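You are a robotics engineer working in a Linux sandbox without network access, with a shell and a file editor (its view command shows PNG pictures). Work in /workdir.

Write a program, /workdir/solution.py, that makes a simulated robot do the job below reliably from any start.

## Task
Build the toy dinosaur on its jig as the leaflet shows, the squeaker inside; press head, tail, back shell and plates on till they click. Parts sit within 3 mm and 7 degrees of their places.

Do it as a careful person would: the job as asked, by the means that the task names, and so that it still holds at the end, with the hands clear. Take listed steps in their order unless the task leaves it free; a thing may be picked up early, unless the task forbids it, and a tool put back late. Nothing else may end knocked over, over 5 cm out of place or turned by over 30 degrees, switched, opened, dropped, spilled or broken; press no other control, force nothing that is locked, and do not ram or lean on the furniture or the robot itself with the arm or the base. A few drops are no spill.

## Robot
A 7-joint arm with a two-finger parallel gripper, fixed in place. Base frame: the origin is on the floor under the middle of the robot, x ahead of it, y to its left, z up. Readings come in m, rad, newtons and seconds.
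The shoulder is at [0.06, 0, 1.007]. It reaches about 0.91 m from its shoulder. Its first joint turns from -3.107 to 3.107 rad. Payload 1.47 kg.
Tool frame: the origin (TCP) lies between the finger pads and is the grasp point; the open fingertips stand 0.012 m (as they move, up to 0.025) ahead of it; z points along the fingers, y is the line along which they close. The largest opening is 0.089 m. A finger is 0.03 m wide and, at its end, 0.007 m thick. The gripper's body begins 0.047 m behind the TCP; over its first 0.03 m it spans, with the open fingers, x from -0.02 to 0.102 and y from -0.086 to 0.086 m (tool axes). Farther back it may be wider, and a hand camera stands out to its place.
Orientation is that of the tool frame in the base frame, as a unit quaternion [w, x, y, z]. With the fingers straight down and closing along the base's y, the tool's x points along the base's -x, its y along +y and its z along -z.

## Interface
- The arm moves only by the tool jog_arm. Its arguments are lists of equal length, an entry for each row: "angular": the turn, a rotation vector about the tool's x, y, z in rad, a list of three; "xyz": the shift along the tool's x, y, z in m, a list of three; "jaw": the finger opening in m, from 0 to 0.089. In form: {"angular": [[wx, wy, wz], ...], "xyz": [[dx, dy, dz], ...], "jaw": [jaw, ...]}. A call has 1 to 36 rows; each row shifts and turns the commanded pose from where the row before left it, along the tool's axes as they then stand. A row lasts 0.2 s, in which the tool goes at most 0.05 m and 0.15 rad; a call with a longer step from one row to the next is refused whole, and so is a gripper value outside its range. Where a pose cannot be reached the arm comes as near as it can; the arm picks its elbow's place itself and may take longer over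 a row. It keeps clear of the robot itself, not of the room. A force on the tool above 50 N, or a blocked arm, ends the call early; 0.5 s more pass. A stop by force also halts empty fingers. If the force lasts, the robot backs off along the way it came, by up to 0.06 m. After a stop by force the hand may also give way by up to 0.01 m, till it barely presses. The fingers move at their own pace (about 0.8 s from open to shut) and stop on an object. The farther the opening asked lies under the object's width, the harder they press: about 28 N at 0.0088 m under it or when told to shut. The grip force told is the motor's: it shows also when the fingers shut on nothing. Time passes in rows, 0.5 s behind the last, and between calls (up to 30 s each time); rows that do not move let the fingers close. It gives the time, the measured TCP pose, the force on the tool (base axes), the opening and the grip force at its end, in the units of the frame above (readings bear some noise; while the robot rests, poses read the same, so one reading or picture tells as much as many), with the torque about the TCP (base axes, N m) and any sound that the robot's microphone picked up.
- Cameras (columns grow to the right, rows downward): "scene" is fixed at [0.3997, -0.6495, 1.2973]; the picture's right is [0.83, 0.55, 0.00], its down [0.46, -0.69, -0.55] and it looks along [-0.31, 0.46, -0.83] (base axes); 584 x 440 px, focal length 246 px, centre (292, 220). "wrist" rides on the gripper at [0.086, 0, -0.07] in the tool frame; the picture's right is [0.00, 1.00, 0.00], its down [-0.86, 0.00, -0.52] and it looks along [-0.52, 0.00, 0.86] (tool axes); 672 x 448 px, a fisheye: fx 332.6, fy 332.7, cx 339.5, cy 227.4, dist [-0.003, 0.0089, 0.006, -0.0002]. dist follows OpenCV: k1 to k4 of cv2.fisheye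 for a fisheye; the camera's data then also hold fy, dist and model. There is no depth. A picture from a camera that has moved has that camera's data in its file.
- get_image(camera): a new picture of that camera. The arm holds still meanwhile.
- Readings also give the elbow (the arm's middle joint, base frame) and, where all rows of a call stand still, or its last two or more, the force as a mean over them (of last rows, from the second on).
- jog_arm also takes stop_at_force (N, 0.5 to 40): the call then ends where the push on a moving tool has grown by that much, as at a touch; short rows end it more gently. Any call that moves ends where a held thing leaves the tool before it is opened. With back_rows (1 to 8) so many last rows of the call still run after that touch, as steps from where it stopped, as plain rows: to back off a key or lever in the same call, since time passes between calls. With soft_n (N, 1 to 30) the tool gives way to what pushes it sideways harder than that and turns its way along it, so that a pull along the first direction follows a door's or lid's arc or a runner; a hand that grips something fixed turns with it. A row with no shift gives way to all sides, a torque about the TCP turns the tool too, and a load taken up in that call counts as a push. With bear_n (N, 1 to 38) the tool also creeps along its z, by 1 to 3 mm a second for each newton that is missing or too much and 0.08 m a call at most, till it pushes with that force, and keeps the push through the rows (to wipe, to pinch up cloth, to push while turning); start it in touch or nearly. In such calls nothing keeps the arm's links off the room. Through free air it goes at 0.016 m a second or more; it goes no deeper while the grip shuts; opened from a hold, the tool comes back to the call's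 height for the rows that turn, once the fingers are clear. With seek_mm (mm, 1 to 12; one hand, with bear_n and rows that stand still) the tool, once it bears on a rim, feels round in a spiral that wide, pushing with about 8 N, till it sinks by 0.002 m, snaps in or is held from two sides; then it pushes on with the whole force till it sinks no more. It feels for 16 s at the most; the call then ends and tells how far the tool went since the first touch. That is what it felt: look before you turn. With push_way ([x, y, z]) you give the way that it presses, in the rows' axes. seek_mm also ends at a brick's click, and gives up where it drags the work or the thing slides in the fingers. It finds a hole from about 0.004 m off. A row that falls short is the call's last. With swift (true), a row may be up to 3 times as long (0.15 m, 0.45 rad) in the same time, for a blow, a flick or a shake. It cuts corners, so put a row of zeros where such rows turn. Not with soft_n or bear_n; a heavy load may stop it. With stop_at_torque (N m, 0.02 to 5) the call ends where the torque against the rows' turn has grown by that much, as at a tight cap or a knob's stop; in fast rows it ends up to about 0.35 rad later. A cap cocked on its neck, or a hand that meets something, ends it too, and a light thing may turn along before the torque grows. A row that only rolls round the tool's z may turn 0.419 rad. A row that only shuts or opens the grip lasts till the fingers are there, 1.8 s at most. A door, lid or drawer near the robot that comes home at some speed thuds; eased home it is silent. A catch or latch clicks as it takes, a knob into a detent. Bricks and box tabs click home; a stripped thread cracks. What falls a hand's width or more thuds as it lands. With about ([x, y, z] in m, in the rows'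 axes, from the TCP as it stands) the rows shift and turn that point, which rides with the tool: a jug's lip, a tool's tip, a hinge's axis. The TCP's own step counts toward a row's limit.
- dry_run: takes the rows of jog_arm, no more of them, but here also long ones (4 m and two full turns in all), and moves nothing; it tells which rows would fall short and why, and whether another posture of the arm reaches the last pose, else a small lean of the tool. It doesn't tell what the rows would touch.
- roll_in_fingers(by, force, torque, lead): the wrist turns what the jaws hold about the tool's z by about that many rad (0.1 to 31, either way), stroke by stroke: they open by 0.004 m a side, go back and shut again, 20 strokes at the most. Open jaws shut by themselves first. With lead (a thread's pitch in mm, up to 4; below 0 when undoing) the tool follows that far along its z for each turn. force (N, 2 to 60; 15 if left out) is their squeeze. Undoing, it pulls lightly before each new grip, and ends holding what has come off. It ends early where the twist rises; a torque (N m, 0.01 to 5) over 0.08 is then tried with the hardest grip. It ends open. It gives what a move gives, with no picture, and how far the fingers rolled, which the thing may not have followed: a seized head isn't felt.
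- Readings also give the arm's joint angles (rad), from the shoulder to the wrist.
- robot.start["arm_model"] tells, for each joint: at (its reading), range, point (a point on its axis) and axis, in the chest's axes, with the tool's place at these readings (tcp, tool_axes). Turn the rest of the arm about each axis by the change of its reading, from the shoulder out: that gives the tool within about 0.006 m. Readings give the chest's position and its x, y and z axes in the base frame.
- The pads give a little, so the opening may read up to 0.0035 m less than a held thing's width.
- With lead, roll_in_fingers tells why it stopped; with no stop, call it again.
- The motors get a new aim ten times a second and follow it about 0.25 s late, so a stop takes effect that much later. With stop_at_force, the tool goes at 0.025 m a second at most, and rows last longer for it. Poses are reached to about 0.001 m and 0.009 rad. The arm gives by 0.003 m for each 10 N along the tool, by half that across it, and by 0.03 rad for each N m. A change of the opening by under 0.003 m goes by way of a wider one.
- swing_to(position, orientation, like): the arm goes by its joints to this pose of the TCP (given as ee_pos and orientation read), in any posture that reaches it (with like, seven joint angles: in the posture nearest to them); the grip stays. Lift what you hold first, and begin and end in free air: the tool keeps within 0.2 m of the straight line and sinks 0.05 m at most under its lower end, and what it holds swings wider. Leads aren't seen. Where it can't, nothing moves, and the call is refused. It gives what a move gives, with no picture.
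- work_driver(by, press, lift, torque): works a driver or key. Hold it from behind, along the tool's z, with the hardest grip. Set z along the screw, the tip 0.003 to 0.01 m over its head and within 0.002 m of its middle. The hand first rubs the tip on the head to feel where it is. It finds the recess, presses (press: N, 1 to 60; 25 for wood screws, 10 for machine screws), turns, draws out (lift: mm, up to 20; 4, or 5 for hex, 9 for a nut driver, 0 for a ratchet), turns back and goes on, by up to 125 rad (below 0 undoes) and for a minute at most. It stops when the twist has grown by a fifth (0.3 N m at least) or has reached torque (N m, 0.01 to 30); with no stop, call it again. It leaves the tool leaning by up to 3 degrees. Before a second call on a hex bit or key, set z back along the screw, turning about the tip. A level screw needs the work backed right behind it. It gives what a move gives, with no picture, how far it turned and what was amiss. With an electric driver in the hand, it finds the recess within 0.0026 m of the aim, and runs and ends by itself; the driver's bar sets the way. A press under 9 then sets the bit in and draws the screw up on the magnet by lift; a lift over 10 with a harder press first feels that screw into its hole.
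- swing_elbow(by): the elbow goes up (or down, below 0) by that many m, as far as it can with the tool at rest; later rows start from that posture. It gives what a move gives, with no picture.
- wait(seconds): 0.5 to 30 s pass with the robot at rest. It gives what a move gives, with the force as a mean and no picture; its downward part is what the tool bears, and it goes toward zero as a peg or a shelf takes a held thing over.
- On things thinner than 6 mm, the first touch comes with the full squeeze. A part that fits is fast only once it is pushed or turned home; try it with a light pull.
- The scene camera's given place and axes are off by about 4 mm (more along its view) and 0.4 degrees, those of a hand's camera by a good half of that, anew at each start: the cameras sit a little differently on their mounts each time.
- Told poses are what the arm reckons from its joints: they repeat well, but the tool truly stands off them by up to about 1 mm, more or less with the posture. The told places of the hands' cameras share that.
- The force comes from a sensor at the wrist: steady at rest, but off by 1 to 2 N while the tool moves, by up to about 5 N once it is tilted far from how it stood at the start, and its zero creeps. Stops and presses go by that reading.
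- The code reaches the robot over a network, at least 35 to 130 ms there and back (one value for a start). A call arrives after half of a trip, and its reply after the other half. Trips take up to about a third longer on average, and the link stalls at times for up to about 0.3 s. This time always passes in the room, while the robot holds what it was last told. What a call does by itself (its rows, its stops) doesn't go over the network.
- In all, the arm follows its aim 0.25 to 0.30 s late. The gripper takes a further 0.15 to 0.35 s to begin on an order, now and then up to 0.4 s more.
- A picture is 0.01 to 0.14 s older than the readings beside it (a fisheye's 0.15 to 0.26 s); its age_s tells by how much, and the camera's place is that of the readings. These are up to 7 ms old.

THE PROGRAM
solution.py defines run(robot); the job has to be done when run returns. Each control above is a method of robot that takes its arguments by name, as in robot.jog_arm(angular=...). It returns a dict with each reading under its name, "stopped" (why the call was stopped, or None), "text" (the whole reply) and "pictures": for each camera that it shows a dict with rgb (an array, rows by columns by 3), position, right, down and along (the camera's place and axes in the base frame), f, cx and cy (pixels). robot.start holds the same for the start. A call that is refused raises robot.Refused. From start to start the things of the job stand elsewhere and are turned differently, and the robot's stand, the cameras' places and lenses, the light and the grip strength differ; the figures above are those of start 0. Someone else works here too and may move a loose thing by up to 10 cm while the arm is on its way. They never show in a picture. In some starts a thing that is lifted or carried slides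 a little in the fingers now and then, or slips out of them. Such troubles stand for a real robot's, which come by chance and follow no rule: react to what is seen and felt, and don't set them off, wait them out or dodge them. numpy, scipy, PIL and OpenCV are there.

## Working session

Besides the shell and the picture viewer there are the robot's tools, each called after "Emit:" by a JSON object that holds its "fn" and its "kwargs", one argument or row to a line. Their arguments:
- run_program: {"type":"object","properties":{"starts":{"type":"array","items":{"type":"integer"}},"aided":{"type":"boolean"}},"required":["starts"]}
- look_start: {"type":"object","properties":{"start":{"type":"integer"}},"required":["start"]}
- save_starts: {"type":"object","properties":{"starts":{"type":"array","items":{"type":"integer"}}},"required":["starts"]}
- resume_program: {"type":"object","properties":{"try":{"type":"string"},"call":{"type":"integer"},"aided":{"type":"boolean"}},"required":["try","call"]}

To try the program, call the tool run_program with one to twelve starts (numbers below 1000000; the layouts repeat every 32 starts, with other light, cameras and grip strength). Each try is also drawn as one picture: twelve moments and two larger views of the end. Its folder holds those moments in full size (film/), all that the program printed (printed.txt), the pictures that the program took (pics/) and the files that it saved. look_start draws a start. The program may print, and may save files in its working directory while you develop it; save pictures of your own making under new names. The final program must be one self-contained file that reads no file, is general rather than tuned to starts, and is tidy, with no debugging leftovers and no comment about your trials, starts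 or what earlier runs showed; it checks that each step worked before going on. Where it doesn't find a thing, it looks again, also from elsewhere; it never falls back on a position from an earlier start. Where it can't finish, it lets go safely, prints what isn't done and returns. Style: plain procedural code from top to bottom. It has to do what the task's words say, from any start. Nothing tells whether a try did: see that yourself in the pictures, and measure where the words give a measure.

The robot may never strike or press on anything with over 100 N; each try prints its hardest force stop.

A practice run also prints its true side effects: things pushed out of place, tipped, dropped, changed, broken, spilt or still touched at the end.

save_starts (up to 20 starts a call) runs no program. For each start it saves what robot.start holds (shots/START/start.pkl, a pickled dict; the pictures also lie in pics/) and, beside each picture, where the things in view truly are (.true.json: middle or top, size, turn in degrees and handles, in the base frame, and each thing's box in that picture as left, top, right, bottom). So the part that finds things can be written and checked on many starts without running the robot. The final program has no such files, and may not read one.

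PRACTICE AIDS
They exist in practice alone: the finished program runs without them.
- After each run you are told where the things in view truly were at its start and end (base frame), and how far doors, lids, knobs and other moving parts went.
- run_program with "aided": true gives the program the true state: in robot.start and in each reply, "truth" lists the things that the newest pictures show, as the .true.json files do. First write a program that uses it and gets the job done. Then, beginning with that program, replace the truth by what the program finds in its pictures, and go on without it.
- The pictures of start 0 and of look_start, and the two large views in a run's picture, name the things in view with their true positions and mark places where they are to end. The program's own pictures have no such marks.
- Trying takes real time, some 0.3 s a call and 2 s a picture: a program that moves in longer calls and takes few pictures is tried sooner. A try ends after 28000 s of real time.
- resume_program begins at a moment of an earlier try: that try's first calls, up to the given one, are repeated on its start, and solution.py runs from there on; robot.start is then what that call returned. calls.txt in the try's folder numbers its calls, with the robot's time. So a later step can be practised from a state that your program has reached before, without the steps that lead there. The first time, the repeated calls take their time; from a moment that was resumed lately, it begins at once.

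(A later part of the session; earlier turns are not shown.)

```bash
cd /workdir && cat src/d_arm.py src/e_room.py src/f_motion.py
```

```text
# ---------------------------------------------------------------- the arm's and the hand's shape

def tip_reach(gap):
    """How far the fingertips stand ahead of the TCP at this opening."""
    return np.sqrt(0.055 ** 2 - (gap / 2 - 0.009) ** 2) - 0.0297


def hand_boxes(gap, grow=0.0):
    """Boxes (lowest and highest corner, tool frame) round the half of the hand with y above 0."""
    y, z = gap / 2 / MM, tip_reach(gap) / MM
    boxes = np.array([
        [(-15, y, z - 40), (15, y + 7, z)],
        [(-11, y + 7, z - 42), (11, y + 14, z - 7)],
        [(-15, y + 2, z - 56), (15, y + 19, z - 38)],
        [(-11, y + 12, z - 70), (11, y + 35, z - 47)],
        [(-15, min(y + 2, y / 2 + 8), -60), (15, max(y + 14, 26), z - 50)],
        [(-20, -1, -77), (20, 52, -47)],
        [(-31, -1, -105), (31, 54, -77)],
        [(-39, -1, -150), (39, 54, -105)],
        [(-14, 40, -100), (14, y + 42, z - 55)],
        [(70, -1, -102), (114, 18, -60)],
        [(30, -1, -140), (100, 8, -85)],
        [(-47, -1, -300), (47, 58, -150)]]) * MM
    return boxes + grow * np.array([[-1], [1]])


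def arm_at(joints):
    """The tool's pose, the elbow and the wrist for these joint angles."""
    model = state["arm"]
    T, places = pose(state["chest"]), []
    for angle, point, axis in zip(joints - model["at"], model["point"], model["axis"]):
        places.append(carry(T, point))
        R = turn(unit(axis) * angle)
        T = T @ pose(point - R @ point, R)
    return T @ pose(model["tcp"], model["tool_axes"].T), places[3], places[5]


def postures(T):
    """The elbow-up postures that reach a tool pose, each as joint angles, elbow, wrist and the reach to spare."""
    x, y, z = T[:3, :3].T
    angles = np.arange(-3.05, 3.06, 0.1)

    def solve(roll):
        offset = np.cos(roll)[:, None] * x - np.sin(roll)[:, None] * y
        wrist = T[:3, 3] - HAND_LENGTH * z - WRIST_OFFSET * offset - state["shoulder"]
        span = np.linalg.norm(wrist, axis=1)
        rise, out = np.arcsin(wrist[:, 2] / span), unit(wrist * [1, 1, 0])
        upper = rise + np.arccos(np.clip((UPPER_ARM ** 2 + span ** 2 - FOREARM ** 2) / (2 * UPPER_ARM * span), -1, 1))
        fore = rise - np.arccos(np.clip((FOREARM ** 2 + span ** 2 - UPPER_ARM ** 2) / (2 * FOREARM * span), -1, 1)) - FOREARM_BEND
        return wrist, span, out, upper, fore, np.cos(fore)[:, None] * out + np.sin(fore)[:, None] * UP, offset

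    *_, forearm, offset = solve(angles)
    skew = np.einsum("ij,ij->i", forearm, np.cross(z, offset))
    at = np.flatnonzero(skew[:-1] * skew[1:] < 0)
    rolls = angles[at] + 0.1 * skew[at] / (skew[at] - skew[at + 1])
    found = []
    for roll, wrist, span, out, upper, fore, forearm, offset in zip(rolls, *solve(rolls)):
        level, hinge = np.cross(UP, out), np.cross(offset, z)
        lift = np.pi / 2 - upper - UPPER_ARM_BEND
        joints = np.array([np.arctan2(out[1], out[0]), lift, 0, np.pi / 2 - lift - fore,
                           np.arctan2(np.cross(level, hinge) @ forearm, level @ hinge),
                           np.arctan2(forearm @ offset, forearm @ z), roll])
        low, high = state["arm"]["range"].T
        if span < UPPER_ARM + FOREARM and np.all((joints > low + 0.05) & (joints < high - 0.05)):
            elbow = state["shoulder"] + UPPER_ARM * (np.cos(upper) * out + np.sin(upper) * UP)
            found.append({"joints": joints, "elbow": elbow, "wrist": wrist + state["shoulder"], "spare": UPPER_ARM + FOREARM - span})
    return found




# ---------------------------------------------------------------- the room: what is where, and what is free

def new_thing(kind, T, quality=1.0):
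    return {"kind": kind, "shape": state["shapes"][kind], "T": T, "quality": quality, "built": False, "sure": False,
            "likeness": {kind: quality}, "views": [], "looks": 0, "failures": 0, "stops": ()}


def things(*kinds, but=()):
    return [thing for thing in state["things"]
            if (not kinds or thing["kind"] in kinds) and not any(thing is other for other in but)]


def loose(*kinds):
    return [thing for thing in things(*kinds) if not thing["built"] and thing["kind"] not in FOOTPRINTS]


def toy():
    """The jig and all that is built on it."""
    return [thing for thing in things() if thing["built"] or thing["kind"] == "jig"]


def built():
    return [thing for thing in things() if thing["built"]]


def skin_of(thing):
    return carry(thing["T"], thing["shape"]["skin"])


def on_toy(part):
    """Whether a loose part touches one that is built in, or lies over the jig's rings."""
    rings = carry(things("jig")[0]["T"], [(x * MM, y * MM, 20 * MM) for x, y in LEG_SPOTS])
    skin = cKDTree(skin_of(part))
    return skin.query(rings)[0].min() < 16 * MM or any(skin.query(skin_of(thing))[0].min() < 3 * MM for thing in built())


def quality_of(thing):
    return thing["quality"]


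def members(group):
    return [(thing["shape"], thing["T"]) for thing in group]


def middle_of(thing):
    return carry(thing["T"], thing["shape"]["middle"])


def floor_under(points):
    """The height of the flat top (table, jig, tray or board) under each point."""
    heights = np.full(len(points), state["table_height"])
    for thing in things(*FLAT_TOPS):
        local = carry(inverse(thing["T"]), points) / MM
        for a, b, y, top in FLAT_TOPS[thing["kind"]]:
            inside = (np.abs(local[:, 0]) < a) & (np.abs(local[:, 1] - y) < b)
            heights[inside] = np.maximum(heights[inside], thing["T"][2, 3] + top * MM)
    return heights


def over_jig(points):
    a, b = FLAT_TOPS["jig"][0][:2]
    return np.all(np.abs(carry(inverse(things("jig")[0]["T"]), points)[..., :2]) < np.array([a, b]) * MM, -1)


def beyond_table(points):
    """How far each point lies past the table's far edge or its sides, where walls may stand."""
    local = carry(inverse(state["table"]), points)
    return np.maximum(local[:, 0] - state["table_size"][0], np.abs(local[:, 1]) - state["table_size"][1])


def map_points(cell=CELL, count=MAP_CELLS, middle=(0, 0), z=0.0):
    steps = (np.arange(count) - count / 2 + 0.5) * cell
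    x, y = np.meshgrid(steps + middle[0], steps + middle[1], indexing="ij")
    return np.dstack([x, y, np.full_like(x, z)])


def map_cells(points):
    return tuple(np.clip(points[:, :2] / CELL + MAP_CELLS / 2, 0, MAP_CELLS - 1).astype(int).T)


def height_map(group):
    heights = np.zeros((MAP_CELLS, MAP_CELLS), np.float32)
    for points in map(skin_of, group):
        np.maximum.at(heights, map_cells(points), points[:, 2].astype(np.float32))
    return heights


def skyline(but=(), least=TRAVEL_HEIGHT):
    """A map of the heights that the arm has to stay above while it travels."""
    heights = np.maximum(state["walls"], height_map(things(but=but))).clip(state["table_height"] + least - 0.015)
    return cv2.dilate(heights, cv2.getStructuringElement(cv2.MORPH_ELLIPSE, (7, 7))) + 0.015


def hand_cloud(gap):
    """Points all over the hand and what it holds, in the tool frame."""
    points = np.vstack([np.stack(np.meshgrid(*[np.linspace(a, b, int((b - a) / 0.025) + 2) for a, b in zip(low, high)]), -1).reshape(-1, 3)
                        for low, high in hand_boxes(gap)])
    return np.vstack([points, points * [1, -1, 1]])


def arm_cloud(T, elbow, wrist):
    """Points round the forearm and the wrist."""
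    spine = np.vstack([np.linspace(elbow, wrist, 10), np.linspace(wrist, T[:3, 3] - HAND_LENGTH * T[:3, 2], 3)])
    rays = unit(np.array([(x, y, z) for x in (-1, 0, 1) for y in (-1, 0, 1) for z in (-1, 0)], float))
    return (spine[:, None] + 0.065 * rays).reshape(-1, 3)


def headroom(sky, cloud, T, elbow, wrist):
    """How far the hand's points and the arm stay above the skyline."""
    points = np.vstack([carry(T, cloud), arm_cloud(T, elbow, wrist)])
    return np.min(points[:, 2] - sky[map_cells(points)])


def surroundings(point, but=()):
    """The surface points of all things near a point, each with the extra distance to keep from it."""
    clouds = [np.zeros((0, 4))]
    for thing in things(but=but):
        if thing["quality"] > 0.45 and np.linalg.norm(middle_of(thing) - point) < thing["shape"]["radius"] + 0.35:
            points = skin_of(thing)
            clouds.append(np.column_stack([points, np.full(len(points), 0.008 if thing["kind"] == "leaflet" else 0.0)]))
    cloud = np.vstack(clouds)
    low = (cloud[:, 2] < point[2] - 0.06) | ((cloud[:, 2] < point[2]) & (np.linalg.norm(cloud[:, :3] - point, axis=1) > 0.2))
    return cloud[~low]


def box_distances(points, boxes):
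    """Signed distances (boxes by points) of tool-frame points from the hand's boxes and their mirror images."""
    points = np.column_stack([points[:, 0], np.abs(points[:, 1]), points[:, 2]]).astype(np.float32)
    outside = np.maximum(boxes[:, :1].astype(np.float32) - points, points - boxes[:, 1:].astype(np.float32))
    return np.linalg.norm(np.maximum(outside, 0), axis=2) + np.minimum(outside.max(2), 0)


def floor_room(T, gap):
    """How far the hand stays above the flat tops; the parts behind the fingers count as larger."""
    corners = hand_boxes(gap)[:, np.array(list(np.ndindex(2, 2, 2))), [0, 1, 2]].reshape(-1, 3)
    corners = carry(T, np.vstack([corners, corners * [1, -1, 1]]))
    return np.min((corners[:, 2] - floor_under(corners)).reshape(2, -1, 8) - FLOOR_SLACK[:, None])


def clearance(T, gap, cloud):
    """The least distance between the hand and its surroundings."""
    boxes, least, local = hand_boxes(gap), floor_room(T, gap), carry(inverse(T), cloud[:, :3])
    for group in (slice(0, 3), slice(3, None)):
        low, high = boxes[group, 0].min(0) - 0.015, boxes[group, 1].max(0) + 0.015
        near = np.all((local < high) & (local > [low[0], -high[1], low[2]]), 1)
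        if near.any():
            least = min(least, np.min(box_distances(local[near], boxes[group]) - HAND_SLACK[group, None] - cloud[near, 3]))
    return least


# ---------------------------------------------------------------- moving

def note(reply):
    """Keeps what a reply tells of the arm, and counts the catches that snap shut or pop open."""
    if "orientation" in reply:
        w, x, y, z = reply["orientation"]
        state["tool"] = pose(reply["ee_pos"], Rotation.from_quat([x, y, z, w]).as_matrix())
        state["gap"], state["joints"] = reply["finger_gap"], np.array(reply["joint angles"])
    heard = str(reply.get("heard"))
    state["clicks"] = state.get("clicks", 0) + heard.count("snap") - heard.count("pop")
    return reply


def between(a, b, share):
    return pose(a[:3, 3] + share * (b[:3, 3] - a[:3, 3]), a[:3, :3] @ turn(share * turn_vector(inverse(a) @ b)))


def jog(poses, **options):
    """Leads the tool through these poses, a row for each."""
    steps = [inverse(a) @ b for a, b in zip([state["tool"]] + poses, poses)]
    return note(state["robot"].jog_arm(angular=[turn_vector(step).tolist() for step in steps],
                                       xyz=[step[:3, 3].tolist() for step in steps],
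                                       jaw=[float(state["jaw"])] * len(steps), **options))


def slide(T, stride=0.025, rest=0, **options):
    """Takes the tool straight to a pose, at most a stride in each row."""
    start = state["tool"]
    far, wide = np.linalg.norm(T[:3, 3] - start[:3, 3]), np.linalg.norm(turn_vector(inverse(start) @ T))
    rows = int(np.clip(np.ceil(max(far / stride, wide / 0.08)), 1, 36 - rest))
    return jog([between(start, T, (i + 1) / rows) for i in range(rows)] + [T] * rest, **options)


def set_jaw(opening):
    opening = np.clip(opening, 0, WIDE_OPEN)
    if opening != state["jaw"]:
        state["jaw"] = opening
        jog([state["tool"]])


def push_down(depth, force):
    """Lowers the tool slowly. Tells whether it met that much force on the way."""
    return bool(slide(shifted(state["tool"], -UP * depth), stride=0.003, stop_at_force=force)["stopped"])


def swing(T, joints):
    """Goes to a pose by the joints or, where the robot refuses that, by rows along the same way."""
    x, y, z, w = Rotation.from_matrix(T[:3, :3]).as_quat().tolist()
    try:
        reply = note(state["robot"].swing_to(position=T[:3, 3].tolist(), orientation=[w, x, y, z], like=joints.tolist()))
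    except state["robot"].Refused:
        rows = int(np.abs(joints - state["joints"]).sum() / 0.05) + 2
        way = [arm_at(passing)[0] for passing in np.linspace(state["joints"], joints, rows)[1:]] + [T]
        for first in range(0, len(way), 36):
            reply = jog(way[first:first + 36])
            if reply["stopped"]:
                break
    return not reply["stopped"] and miss(T) < 0.004


def miss(T):
    """How far the tool is from a pose, a radian counting as 0.1 m."""
    return np.linalg.norm(state["tool"][:3, 3] - T[:3, 3]) + 0.1 * np.linalg.norm(turn_vector(inverse(state["tool"]) @ T))


def take_view():
    note(state["robot"].wait(seconds=0.5))
    picture = note(state["robot"].get_image(camera="wrist"))["pictures"]["wrist"]
    return make_view(picture, state["tool"], state["gap"])


def downward(azimuth):
    """The tool's axes with the fingers straight down and the camera toward this azimuth."""
    return turn(UP * azimuth) @ np.diag([1.0, -1.0, -1.0])


def bearing(point):
    return np.arctan2(point[1] - state["shoulder"][1], point[0] - state["shoulder"][0])


def aimed_at(point, distance, R):
    """The tool pose with these axes whose camera looks at the point from this far."""
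    camera = pose(R=R) @ state["mount"]
    return pose(point - distance * camera[:3, 2] - camera[:3, 3], R)


def posture_cost(posture):
    """Larger for postures near full reach, near a joint's end or with the wrist straight or over."""
    joints = posture["joints"]
    return (2 * ramp(-posture["spare"], -0.02, -0.002) + 2 * ramp(abs(joints[6]), 2.5, 3.0)
            + 2 * ramp(-abs(joints[5]), -0.35, -0.1) * ramp(abs(np.sin(joints[4])), 0.05, 0.3) + ramp(abs(joints[4]), 1.2, 2.5)
            + ramp(-joints[1], 0.55, 0.9))


def nearest_posture(T, joints):
    return min(postures(T), key=lambda posture: np.abs(posture["joints"] - joints).sum(), default=None)


def carried_cloud():
    cloud, held = hand_cloud(state["gap"]), state["held"]
    return cloud if held is None else np.vstack([cloud, carry(held["in_hand"], held["shape"]["skin"][::4])])


def way_is_free(sky, cloud, a, b):
    for joints in np.linspace(a, b, int(np.abs(b - a).max() / 0.04) + 2):
        T, elbow, wrist = arm_at(joints)
        if headroom(sky, cloud, T, elbow, wrist) < -0.003 or np.linalg.norm((T[:3, 3] - state["shoulder"])[:2]) < 0.17:
            return False
    return True


def route(sky, cloud, start, goal):
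    """The lowest free way from one posture to another, as the postures to pass; None if there is none."""
    def raised(joints, lift, reach):
        T = arm_at(joints)[0]
        out = (T[:3, 3] - state["shoulder"]) * [1, 1, 0]
        for inward in np.linalg.norm(out) - min(reach, np.linalg.norm(out)) + np.array([0, 0.02, 0.05, 0.1]):
            posture = nearest_posture(shifted(T, lift * UP - inward * unit(out)), joints)
            if posture:
                return posture["joints"]
        return joints

    if way_is_free(sky, cloud, start, goal):
        return [goal]
    for lift, reach in ((0.03, 1), (0.06, 1), (0.05, 0.6), (0.1, 1), (0.1, 0.5), (0.16, 1), (0.16, 0.42), (0.3, 0.4)):
        a, b = raised(start, lift, reach), raised(goal, lift, reach)
        for stops in ([a, goal], [b, goal], [a, b, goal]):
            if all(way_is_free(sky, cloud, *leg) for leg in zip([start] + stops, stops)):
                return stops
    return None


def rise():
    """Takes the hand straight up into free air and, if it is close to a wall, away from that."""
    sky, cloud, (T, elbow, wrist) = skyline(but=[state["held"]]), carried_cloud(), arm_at(state["joints"])
    inward = unit((state["table"][:3, 3] - T[:3, 3]) * [1, 1, 0])
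    for away in np.outer((0, 0.01, 0.02, 0.04, 0.07), inward):
        lack = -headroom(sky, cloud, shifted(T, away), elbow + away, wrist + away)
        if lack < 0.5:
            break
    if 0.002 < lack < 0.5:
        slide(shifted(state["tool"], UP * min(lack + 0.004, 0.15)))
    if away.any():
        slide(shifted(state["tool"], away))


def travel(T, joints):
    """Takes the tool through free air to a pose in a given posture. Tells whether it got there."""
    rise()
    stops = route(skyline(but=[state["held"]]), carried_cloud(), state["joints"], joints)
    for stop in stops or []:
        pieces = int(np.abs(stop - state["joints"])[:6].max() / 1.1) + 1
        for passing in np.linspace(state["joints"], stop, pieces + 1)[1:]:
            if not swing(T if np.allclose(passing, joints) else arm_at(passing)[0], passing):
                return False
    return stops is not None


def screened(point, eye, group):
    return any(hidden(point[None], eye, carry(thing["T"], thing["shape"]["triangles"]))[0] for thing in group)


def look_at(point, earlier=(), distance=0.2, tilts=(0, 0.35, 0.7, 0.95), azimuth=None):
    """Takes a picture of a point from a free place nearby, from another side than the earlier views saw it."""
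    sky, cloud, out = skyline(but=[state["held"]]), carried_cloud(), bearing(point)
    screens = things("leaflet") + (built() if height_map(built())[map_cells(point[None])][0] == 0 else [])
    options = []
    for tilt in tilts:
        for side in out + 0.5 * np.arange(-5, 6):
            R = turn(tilt * np.array([np.sin(out), -np.cos(out), 0])) @ downward(side)
            along = R @ state["mount"][:3, 2]
            alike = sum(6 * ramp(-np.arccos(np.clip(along @ unit(point - camera_of(view)[:3, 3]), -1, 1)), -0.6, 0) for view in earlier)
            aside = 0 if azimuth is None else 2 * abs(wrap(side - azimuth))
            for farther in (0, 0.04, 0.09) if along[2] < -0.6 else ():
                T = aimed_at(point, distance + farther, R)
                options += [(alike + aside + 2 * abs(tilt) + 30 * farther + posture_cost(posture)
                             + 0.4 * np.abs(posture["joints"] - state["joints"]).max(), T, posture) for posture in postures(T)]
    tries = 0
    for cost, T, posture in sorted(options, key=lambda option: option[0]):
        eye = carry(T, state["mount"][:3, 3])
        if headroom(sky, cloud, T, posture["elbow"], posture["wrist"]) > 0 and not screened(point, eye, screens):
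            if travel(T, posture["joints"]):
                return take_view()
            tries += 1
            if tries == 6:
                break
    return None
```

```bash
cd /workdir && cat src/g_survey.py src/h_parts.py
```

```text
# ---------------------------------------------------------------- finding the table and the big things on it

def seen_from_above(views, images, grid):
    """Each view's image laid onto a grid of points, and where the view shows those points."""
    places = [pixels(view, grid) for view in views]
    shown = np.array([sample(view["open"], uv) > 0.99 for view, uv in zip(views, places)], np.float32)
    return np.array([sample(image, uv) for image, uv in zip(images, places)]) * shown, shown


def colour_from_above(views, colour, grid):
    layers, shown = seen_from_above(views, [view["maps"][colour] for view in views], grid)
    return layers.sum(0) / np.maximum(shown.sum(0), 1)


def find_table(views):
    """Fits a rectangle to the mat; its x points away from the robot."""
    grid = map_points(z=state["table_height"])
    mat = (colour_from_above(views, "mat", grid) > 0.5).astype(np.uint8)
    count, labels = cv2.connectedComponents(cv2.morphologyEx(mat, cv2.MORPH_OPEN, np.ones((7, 7))))
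    if count < 2:
        return False
    sizes = np.bincount(labels.ravel())[1:]
    points = grid[np.isin(labels, 1 + np.flatnonzero(sizes > 0.15 * sizes.max()))]
    (x, y), size, angle = cv2.minAreaRect(points[:, :2].astype(np.float32))
    yaw = np.radians(angle) + (np.pi / 2 if size[0] > size[1] else 0)
    yaw += np.pi if np.cos(yaw - bearing((x, y))) < 0 else 0
    state.update(table=flat_pose(x, y, state["table_height"], yaw), table_size=np.sort(size) / 2)
    walled = beyond_table(grid.reshape(-1, 3)).reshape(grid.shape[:2]) > -0.005
    state["walls"] = np.where(walled, 3.0, state["table_height"]).astype(np.float32)
    return True


def on_table(points, border=0.02):
    return np.all(np.abs(carry(inverse(state["table"]), points)[..., :2]) < state["table_size"] - border, -1)


def turned_grid(reach, cell, yaw):
    """The coordinates (mm) of a square of cells, in axes that are turned by yaw."""
    return (map_points(cell, 2 * int(reach / cell) + 1) @ turn(UP * yaw) / MM).transpose(2, 0, 1)[:2]


def correlate(layer, kernel):
    return cv2.filter2D(layer, -1, kernel.astype(np.float32), borderType=cv2.BORDER_CONSTANT)


def match_footprint(kind, views):
    """Where on the table a big thing's footprint fits best."""
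    grid = map_points(CELL, 290, state["table"][:2, 3], state["table_height"] + (0 if kind == "leaflet" else 0.01))
    bare = floor_under(grid.reshape(-1, 3)).reshape(grid.shape[:2]) == state["table_height"]
    layers = {colour: colour_from_above(views, colour, grid) * (on_table(grid) & bare) for colour, _, _ in FOOTPRINTS[kind]}
    best = (0, None)
    for yaw in np.radians(np.arange(0, 360 if kind == "leaflet" else 180, 3)):
        x, y = turned_grid(1.2 * MM * max(outer[0] for _, outer, _ in FOOTPRINTS[kind]) + 0.01, CELL, yaw)
        score = 1
        for colour, *oblongs in FOOTPRINTS[kind]:
            outer, inner = (ramp(np.minimum(a - np.abs(x), b - np.abs(y - middle)), -2.5, 2.5) * (a > 0) for a, b, middle in oblongs)
            score = score * correlate(layers[colour], outer * (1 - inner) / np.sum(outer * (1 - inner)))
        if score.max() > best[0]:
            place = grid.reshape(-1, 3)[score.argmax()]
            best = (score.max(), flat_pose(place[0], place[1], state["table_height"], yaw))
    return best


def fit_flat(kind, T, views, doubt=0.006):
    """Fits a thing that stands flat on the table. Returns its pose and the fit's quality."""
    shape = state["shapes"][kind]
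    motion, quality = fit([(shape, T)], views, [doubt, doubt, 1e-4, 1e-4, 1e-4, 8 * doubt])
    return motion @ T, quality


def reversed_ends(kind, T):
    """The pose in which a part looks nearly the same but has its mark at the other end."""
    if kind in ROUND:
        return T @ pose(2 * state["shapes"][kind]["middle"], turn([np.pi, 0, 0]))
    return T @ flat_pose(0, 0, 0, np.pi)


def mark_seen(kind, T, views):
    """Above 0 where the views show the mark at its place, below 0 where they show that place plain."""
    place, radius, image = MARKS[kind]
    disc = np.array([(x, y, 0) for x in range(-4, 5) for y in range(-4, 5) if x * x + y * y <= 17])
    spots, votes = carry(T, (place + disc * radius / 4) * MM), [0.0]
    for view in views:
        eye, uv = camera_of(view)[:3, 3], pixels(view, spots)
        facing = unit(eye - spots.mean(0)) @ T[:3, 2]
        free = (sample(view["open"], uv) > 0.99) & ~hidden(spots + 2 * MM * T[:3, 2], eye, carry(T, state["shapes"][kind]["triangles"]))
        if facing > 0.25 and free.mean() > 0.7:
            low, high = np.percentile(sample(view[image], uv)[free], (30, 92))
            votes.append(min(2 * facing, 1) * np.clip((high - low) / MARK_CONTRAST - 1, -1, 1))
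    return sum(votes)


def right_way_round(kind, T, views):
    """The pose with the mark at the end where it shows, and how sure that is."""
    vote = mark_seen(kind, T, views) - mark_seen(kind, reversed_ends(kind, T), views)
    return (T if vote >= 0 else reversed_ends(kind, T)), abs(vote)


def find_big_things(views):
    """Finds the leaflet, the tray, the parts board and the jig."""
    state["things"] = things(but=things(*FOOTPRINTS))
    for kind in FOOTPRINTS:
        score, T = match_footprint(kind, views)
        if score > 0.45:
            fits = [fit_flat(kind, T @ flat_pose(0, 0, 0, yaw), views) for yaw in ((0, np.pi) if kind == "board" else (0,))]
            T, quality = max(fits, key=lambda found: found[1])
            state["things"].append(new_thing(kind, right_way_round(kind, T, views)[0] if kind == "jig" else T, quality))


def overlook(azimuth, tilt):
    """The tool's pose and posture for a view over the table from high up, near the robot."""
    out = np.array([np.cos(azimuth), np.sin(azimuth), 0])
    place = state["shoulder"] + 0.42 * out + UP * (0.36 - SHOULDER_HEIGHT)
    T = pose(place, turn(tilt * np.cross(out, UP)) @ downward(azimuth))
    return T, min(postures(T), key=lambda posture: abs(posture["joints"][4]))["joints"]


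def overview(move):
    """Pictures of the whole table, taken from above everything on it."""
    middle, views = bearing(state["table"][:3, 3]), []
    way = 1 if bearing(state["tool"][:3, 3]) < middle else -1
    for offset, tilt in ((-0.85, 0.65), (-0.3, 0.85), (0.3, 0.5), (0.85, 0.7)):
        move(*overlook(middle + way * offset, tilt))
        views.append(take_view())
    return views


def first_look():
    """Finds the table from high up, before anything is known of what stands on it. Returns the pictures."""
    slide(shifted(state["tool"], UP * max(0.0, state["table_height"] + 0.36 - state["tool"][2, 3])))
    for azimuth in np.multiply((0.6, 0, -1), bearing(state["tool"][:3, 3])):
        swing(*overlook(azimuth, 0.75))
        views = [take_view()]
        if find_table(views):
            views += overview(swing)
            find_table(views)
            return views
    return []


def calibrate(views):
    """Corrects the camera's mount, and the jig's pose with it, from views of the jig from several sides."""
    jig = things("jig")[0]
    for widths in ((9, 6, 4, 3, 2), (2, 1.5, 1, 1)):
        motion, jig["quality"] = fit(members([jig]), views, [0.006, 0.006, 0.001, 1e-4, 1e-4, 0.03], widths=widths, calibrate=True)
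        jig["T"] = motion @ jig["T"]
    state["calibrated"] = jig["quality"] > 0.55
    return state["calibrated"]


# ---------------------------------------------------------------- finding the loose parts

def draw(mask, outlines, value):
    for outline in outlines:
        cv2.fillConvexPoly(mask, cv2.convexHull(np.round(16 * outline).astype(np.int32)), value, cv2.LINE_8, 4)
    return mask


def without(view, group, colour):
    """The view with those pixels left out in which these things hide the table or show this colour."""
    outlines = []
    for thing in group:
        if thing["kind"] == "leaflet":
            outlines.append(skin_of(thing))
        elif thing["shape"]["colour"] == colour or colour == "black" and thing["kind"] == "leg" and thing["built"]:
            outlines += [carry(thing["T"], slab) for slab in thing["shape"]["slabs"]]
        elif colour == "black" and thing["kind"] == "jig":
            outlines += [carry(thing["T"], turned([(16, 14), (16, 20)], x, y)[0] * MM) for x, y in LEG_SPOTS]
        elif colour == "red" and thing["kind"] in ("jig", "belly"):
            outlines.append(carry(thing["T"], oval(7, 7, MARKS[thing["kind"]][0][2], MARKS[thing["kind"]][0][0]) * MM))
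    covered = draw(np.zeros(view["open"].shape, np.uint8), [pixels(view, outline) for outline in outlines], 1)
    return dict(view, open=view["open"] * (1 - cv2.dilate(covered, np.ones((5, 5)))))


def patch_round(views, colour, spot, reach, cell):
    """One colour of each view, laid onto a level square round a spot."""
    grid = map_points(cell, 2 * int(reach / cell), spot[:2], spot[2])
    layers, shown = seen_from_above(views, [view["maps"][colour] for view in views], grid)
    return {"corner": grid[0, 0], "cell": cell, "layers": layers, "counted": 0.2 + 0.8 * shown,
            "eyes": [camera_of(view)[:3, 3] for view in views]}


def overlap(shape, T, patch, search):
    """How well a shape's silhouettes match a patch (0 to 1) after the best level shift, and the shifted pose."""
    corner, cell = patch["corner"], patch["cell"]
    steps, rim, both, either = int(search / cell), int(0.005 / cell), 0, 1e-6
    slabs = [carry(T, slab) for slab in shape["slabs"]]
    for eye, layer, counted in zip(patch["eyes"], patch["layers"], patch["counted"]):
        outlines = [((eye + (slab - eye) * (corner[2] - eye[2]) / (slab[:, 2:] - eye[2]) - corner) / cell)[:, 1::-1] for slab in slabs]
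        low, high = np.vstack(outlines).min(0).astype(int) - rim, np.vstack(outlines).max(0).astype(int) + rim + 2
        if low.min() < steps or high.max() + steps > len(layer):
            continue
        inside = draw(np.zeros((high - low)[::-1], np.float32), [outline - low for outline in outlines], 1)
        inside = (inside + cv2.erode(inside, cv2.getStructuringElement(cv2.MORPH_CROSS, (3, 3)))) / 2
        around = cv2.dilate(inside, np.ones((2 * rim + 1,) * 2)) - inside
        window = np.s_[low[1] - steps:high[1] + steps, low[0] - steps:high[0] + steps]
        both = both + cv2.matchTemplate(layer[window], inside, cv2.TM_CCORR)
        either = either + cv2.matchTemplate(counted[window], inside, cv2.TM_CCORR) + cv2.matchTemplate(layer[window], around, cv2.TM_CCORR)
    scores = np.zeros((2 * steps + 1,) * 2) + both / either
    best = np.unravel_index(scores.argmax(), scores.shape)
    return scores[best], shifted(T, np.append(np.subtract(best, steps) * cell, 0))


def resting(shape, R, spot, floor):
    """The pose of a part that is turned by R, has its middle over a spot and touches a floor."""
    return pose(np.append((spot - R @ shape["middle"])[:2], floor - np.min(shape["skin"] @ R[2])), R)


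def ways_to_lie(kind, odd):
    """The rotations in which a part commonly rests or, with odd, those in which it rests after a fall."""
    if kind in ROUND:
        ways = [(46, 0, 360, 30)] if odd else [(0, 0, 1, 1), (17, 0, 360, 45), (90, 0, 180, 15)]
    elif kind in PLATES:
        ways = ([(0, 111, 360, 15), (45, 0, 360, 20), (125, 0, 360, 20)] if odd else
                [(0, 0, 180, 15), (90, 0, 360, 15), (0, 76.5, 360, 15)])
    else:
        yaws = 360 if kind in ("head", "tail") else 180
        ways = [(180, 0, yaws, 10), (90, 0, 360, 10), (-90, 0, yaws, 10)] if odd else [(0, 0, yaws, 10)]
    return [[turn(UP * np.radians(yaw)) @ turn(np.radians([roll, pitch, 0])) for yaw in range(0, yaws, step)]
            for roll, pitch, yaws, step in ways]


def floors_near(spot):
    """The heights on which a part near this spot may stand: flat tops, the slots of the board's rail, and the toy."""
    near = spot + np.array([(x, y, 0) for x in (-0.015, 0, 0.015) for y in (-0.015, 0, 0.015)])
    flats, tops = floor_under(near), height_map(built())[map_cells(near)]
    slots = [thing["T"][2, 3] + 8 * MM for thing in things("board") if flats.max() > thing["T"][2, 3] + 17 * MM]
    return np.unique(np.round(np.concatenate([flats, slots, np.round(tops[tops > 0] / 0.008) * 0.008]), 3))


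def polish(shape, T, patch):
    """Turns and lifts a guessed part step by step for as long as its silhouettes match better."""
    best = overlap(shape, T, patch, 0)
    for size in (0.35, 0.15):
        for _ in range(5):
            pivot = pose(carry(best[1], shape["middle"]))
            steps = [sign * size * x for x in np.diag([0, 0, 0.02, 1, 1, 1])[2:] for sign in (1, -1)]
            better = max((overlap(shape, nudge(pivot, x) @ best[1], patch, 0.008) for x in steps), key=lambda match: match[0])
            if better[0] < best[0] + 0.005:
                break
            best = better
    return best


def guesses(kinds, views, spot, closely):
    """The part that best explains the colour at a spot, for each kind and way of lying, the likeliest first."""
    def guess(kind, score, T, odd):
        return new_thing(kind, T, score + SIZE_BONUS.get(kind, 0) * ramp(score, 0.2, 0.5) - 0.05 * odd)

    found, leaders, floors = [], [], floors_near(spot)
    for odd in (False, True):
        for kind in kinds if max((thing["quality"] for thing in found), default=0) < 0.68 else ():
            shape = state["shapes"][kind]
            cell, search = max(0.0008 if closely else 0.0012, shape["radius"] / 40), 0.7 * shape["radius"]
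            patch = patch_round(views, shape["colour"], spot, 2 * shape["radius"] + search + 0.03, cell)
            for rotations in ways_to_lie(kind, odd):
                matches = [max((overlap(shape, resting(shape, R, spot, floor), patch, search) for R in rotations),
                               key=lambda match: match[0]) for floor in floors]
                found += [guess(kind, *match, odd) for match in matches]
                leaders.append((max(found[-len(floors):], key=quality_of), patch))
    best = max(found, key=quality_of)
    if closely and best["quality"] > 0.3 and (best["quality"] < 0.68 + SIZE_BONUS.get(best["kind"], 0) or len(floors) > 1):
        for thing, patch in sorted(leaders, key=lambda leader: -leader[0]["quality"])[:5]:
            found.append(guess(thing["kind"], *polish(thing["shape"], thing["T"], patch), True))
    return sorted(found, key=quality_of, reverse=True)


def rests(part):
    """Whether a part neither floats in the air nor sinks into the toy or a flat top (but for the rail's slots)."""
    skin = skin_of(part)
    floors = floor_under(skin)
    slotted = np.where(floors > state["table_height"] + 17 * MM, state["table_height"] + 8 * MM, floors)
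    others = surroundings(middle_of(part), loose(part["kind"]))[:, :3]
    for thing in built() if part["kind"] not in ("belly", "back") and np.linalg.norm(middle_of(part) - middle_of(toy()[0])) < 0.2 else ():
        points = carry(inverse(part["T"]), skin_of(thing))
        for faces in (ConvexHull(slab).equations for slab in part["shape"]["slabs"]):
            if np.sum(np.max(points @ faces[:, :3].T + faces[:, 3], 1) < -3 * MM) > 8:
                return False
    return (np.mean(skin[:, 2] < slotted - 2.5 * MM) < 0.06
            and (np.min(skin[:, 2] - floors) < 3.5 * MM or np.any(cKDTree(skin).query(others, distance_upper_bound=4 * MM)[0] < 1)))


def fit_part(guess, views, screens):
    """Fits a guessed part to the edges, as resting flat unless a leaning pose fits clearly better."""
    def attempt(T, doubt, widths=(5, 3, 2, 1.5, 1, 1)):
        motion, quality = fit([(shape, T)], views, doubt, widths=widths, screens=screens)
        return quality, motion @ T

    kind, shape, swing = guess["kind"], guess["shape"], 0.005 / guess["shape"]["radius"]
    anyhow = np.array([0.003, 0.003, 0.004, swing, swing, swing])
    flat, free = attempt(guess["T"], [0.003, 0.003, 0.0002, 1e-4, 1e-4, swing]), attempt(guess["T"], anyhow)
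    for _ in range(2 if max(flat[0], free[0]) < 0.6 else 0):
        free = max(free, attempt(free[1], 2 * anyhow, (12, 9, 7, 5, 4, 3, 2, 1.5, 1, 1)), key=lambda match: match[0])
    quality, T = free if free[0] > flat[0] + 0.05 or 0.1 < lean(guess["T"]) < 1.5 else flat
    patch = patch_round(views, shape["colour"], carry(T, shape["middle"]), 2 * shape["radius"] + 0.02, max(0.0006, shape["radius"] / 60))
    return new_thing(kind, T, (quality + overlap(shape, T, patch, 0)[0]) * (0.5 if rests(dict(guess, T=T)) else 0.3))


def in_sight(point, view):
    """Whether a view shows a point, with neither the hand, the leaflet nor the toy in the way."""
    return (sample(view["open"], pixels(view, point[None]))[0] > 0.99
            and not screened(point, camera_of(view)[:3, 3], things("leaflet") + toy()))


def recognise(kinds, views, spot, closely):
    """The part at a spot. Seen closely, it is fitted to its edges and told from its look-alikes."""
    found = guesses(kinds, views, spot, closely)
    likeness = {thing["kind"]: thing["quality"] for thing in found[::-1]}
    if not closely or found[0]["quality"] < 0.35:
        return dict(found[0], likeness=likeness)
    screens = members(things("board", "tray") + toy())
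    fitted = [fit_part(guess, views, screens) for guess in found[:7] if guess["quality"] > found[0]["quality"] - 0.15]
    best = max(fitted, key=quality_of)
    best["sure"] = (best["quality"] > 0.6 and sum(in_sight(middle_of(best), view) for view in views) > 1
                    and all(other["quality"] < best["quality"] - 0.04 for other in fitted if other["kind"] != best["kind"]))
    if best["kind"] in MARKS:
        T, vote = right_way_round(best["kind"], best["T"], views)
        best = dict(best if T is best["T"] else fit_part(dict(best, T=T), views, screens), sure=best["sure"] and vote > 0.4)
    return dict(best, likeness=likeness, views=views)


def wanted(kinds):
    """How many places for these kinds of part are still empty."""
    return sum(place["part"] is None and place["kind"] in kinds for place in state["places"])


def colour_heat(views, colour, grid):
    """How strongly the views agree on a colour at each point of two stacked grids; the upper one needs them all."""
    layers, shown = seen_from_above(views, [view["maps"][colour] for view in views], grid)
    low, high = np.split(layers.sum(0) / np.maximum(shown.sum(0), min(len(views), 2)), 2)
    return cv2.GaussianBlur(np.vstack([low, (2 * high - 1).clip(0)]), (0, 0), 4 if colour == "cream" else 1)


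def find_parts(views, middle, reach, closely, sought=None):
    """Brings what is known of the loose parts round a point up to date with these views. Returns the parts seen.

    On the jig and on the toy, only the sought kind of part is looked for.
    """
    grid = np.vstack([map_points(0.003, 2 * int(reach / 0.003), middle[:2])] * 2)
    spots, seen = grid.reshape(-1, 3), []
    low, high = np.split(spots, 2)
    low[:, 2], high[:, 2] = floor_under(low) + 0.012, cv2.dilate(height_map(built()), np.ones((3, 3)))[map_cells(high)] + 0.01
    region = on_table(grid, 0.01) & (np.linalg.norm(grid[..., :2] - middle[:2], axis=2) < reach) & (grid[..., 2] > state["table_height"])
    at_toy = over_jig(grid) | (np.arange(len(grid)) >= len(grid) // 2)[:, None]
    for colour, kinds in sorted(PARTS_BY_COLOUR.items()):
        old, needed, new = loose(*kinds), [kind for kind in kinds if wanted([kind])], []
        left = [without(view, things(but=old), colour) for view in views]
        heat = colour_heat(left, colour, grid) * (region & (~at_toy | (sought in needed)))
        for _ in range(16 if needed else 0):
            spot = spots[heat.argmax()]
            if heat.max() < (0.2 if colour in ("red", "black") else 0.3):
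                break
            showing = [view for view in left if sample(view["open"], pixels(view, spot[None]))[0] > 0.99] or left
            nearest = sorted(showing, key=lambda view: np.linalg.norm(camera_of(view)[:3, 3] - spot))[:4]
            part = recognise([sought] if at_toy.flat[heat.argmax()] else needed, nearest, spot, closely)
            heat[np.linalg.norm(grid - spot, axis=2) < (0.05 if colour == "cream" else 0.014)] = 0
            least = 0.3 if not closely else 0.55 if over_jig(middle_of(part)) else 0.45
            if part["quality"] > least and on_table(middle_of(part), 0):
                new.append(part)
                left = [without(view, [part], colour) for view in left]
                heat[cKDTree(skin_of(part)[:, :2]).query(grid[..., :2], distance_upper_bound=0.012)[0] < 1] = 0
        for thing in old:
            place = middle_of(thing)
            same = [part for part in new if np.linalg.norm(place - middle_of(part)) < 0.5 * thing["shape"]["radius"] + 0.005]
            searched = np.linalg.norm((place - middle)[:2]) < reach - 0.01 and (thing["kind"] == sought or not over_jig(place))
            if same or searched and (sum(in_sight(place, view) for view in views) > 1 or closely and over_jig(place)):
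                state["things"] = things(but=[thing])
            for part in same:
                part.update({key: thing[key] for key in ("looks", "stops", "failures")})
        if closely and sum(thing["sure"] for thing in loose(*kinds) + new) >= wanted(kinds):
            new = [part for part in new if part["sure"] or part["quality"] > 0.6]
        state["things"] += new
        seen += new
    return seen


def inspect(point, kind, reach=0.07):
    """Looks for a kind of part at a place from close by, from more sides while the nearest one of its colour is in doubt."""
    set_jaw(WIDE_OPEN)
    views, part, colour = [], None, state["shapes"][kind]["colour"]
    for count in range(4):
        ends = None if part is None or part["kind"] not in ROUND or lean(part["T"]) < 1 else np.arctan2(*part["T"][1::-1, 2]) + np.pi * count
        view = look_at(point, views if ends is None else (), distance=0.13 + reach, azimuth=ends)
        views += [view] if view else []
        if count and views:
            seen = [thing for thing in find_parts(views, point, reach, True, kind) if thing["shape"]["colour"] == colour]
            part = min(seen, key=lambda thing: np.linalg.norm(middle_of(thing) - point), default=None)
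            if part is None and count > 1 or part and part["sure"]:
                break
            point = point if part is None else middle_of(part)
    if part:
        part["looks"] += 1
    state["last_seen"] = part
    return part
```

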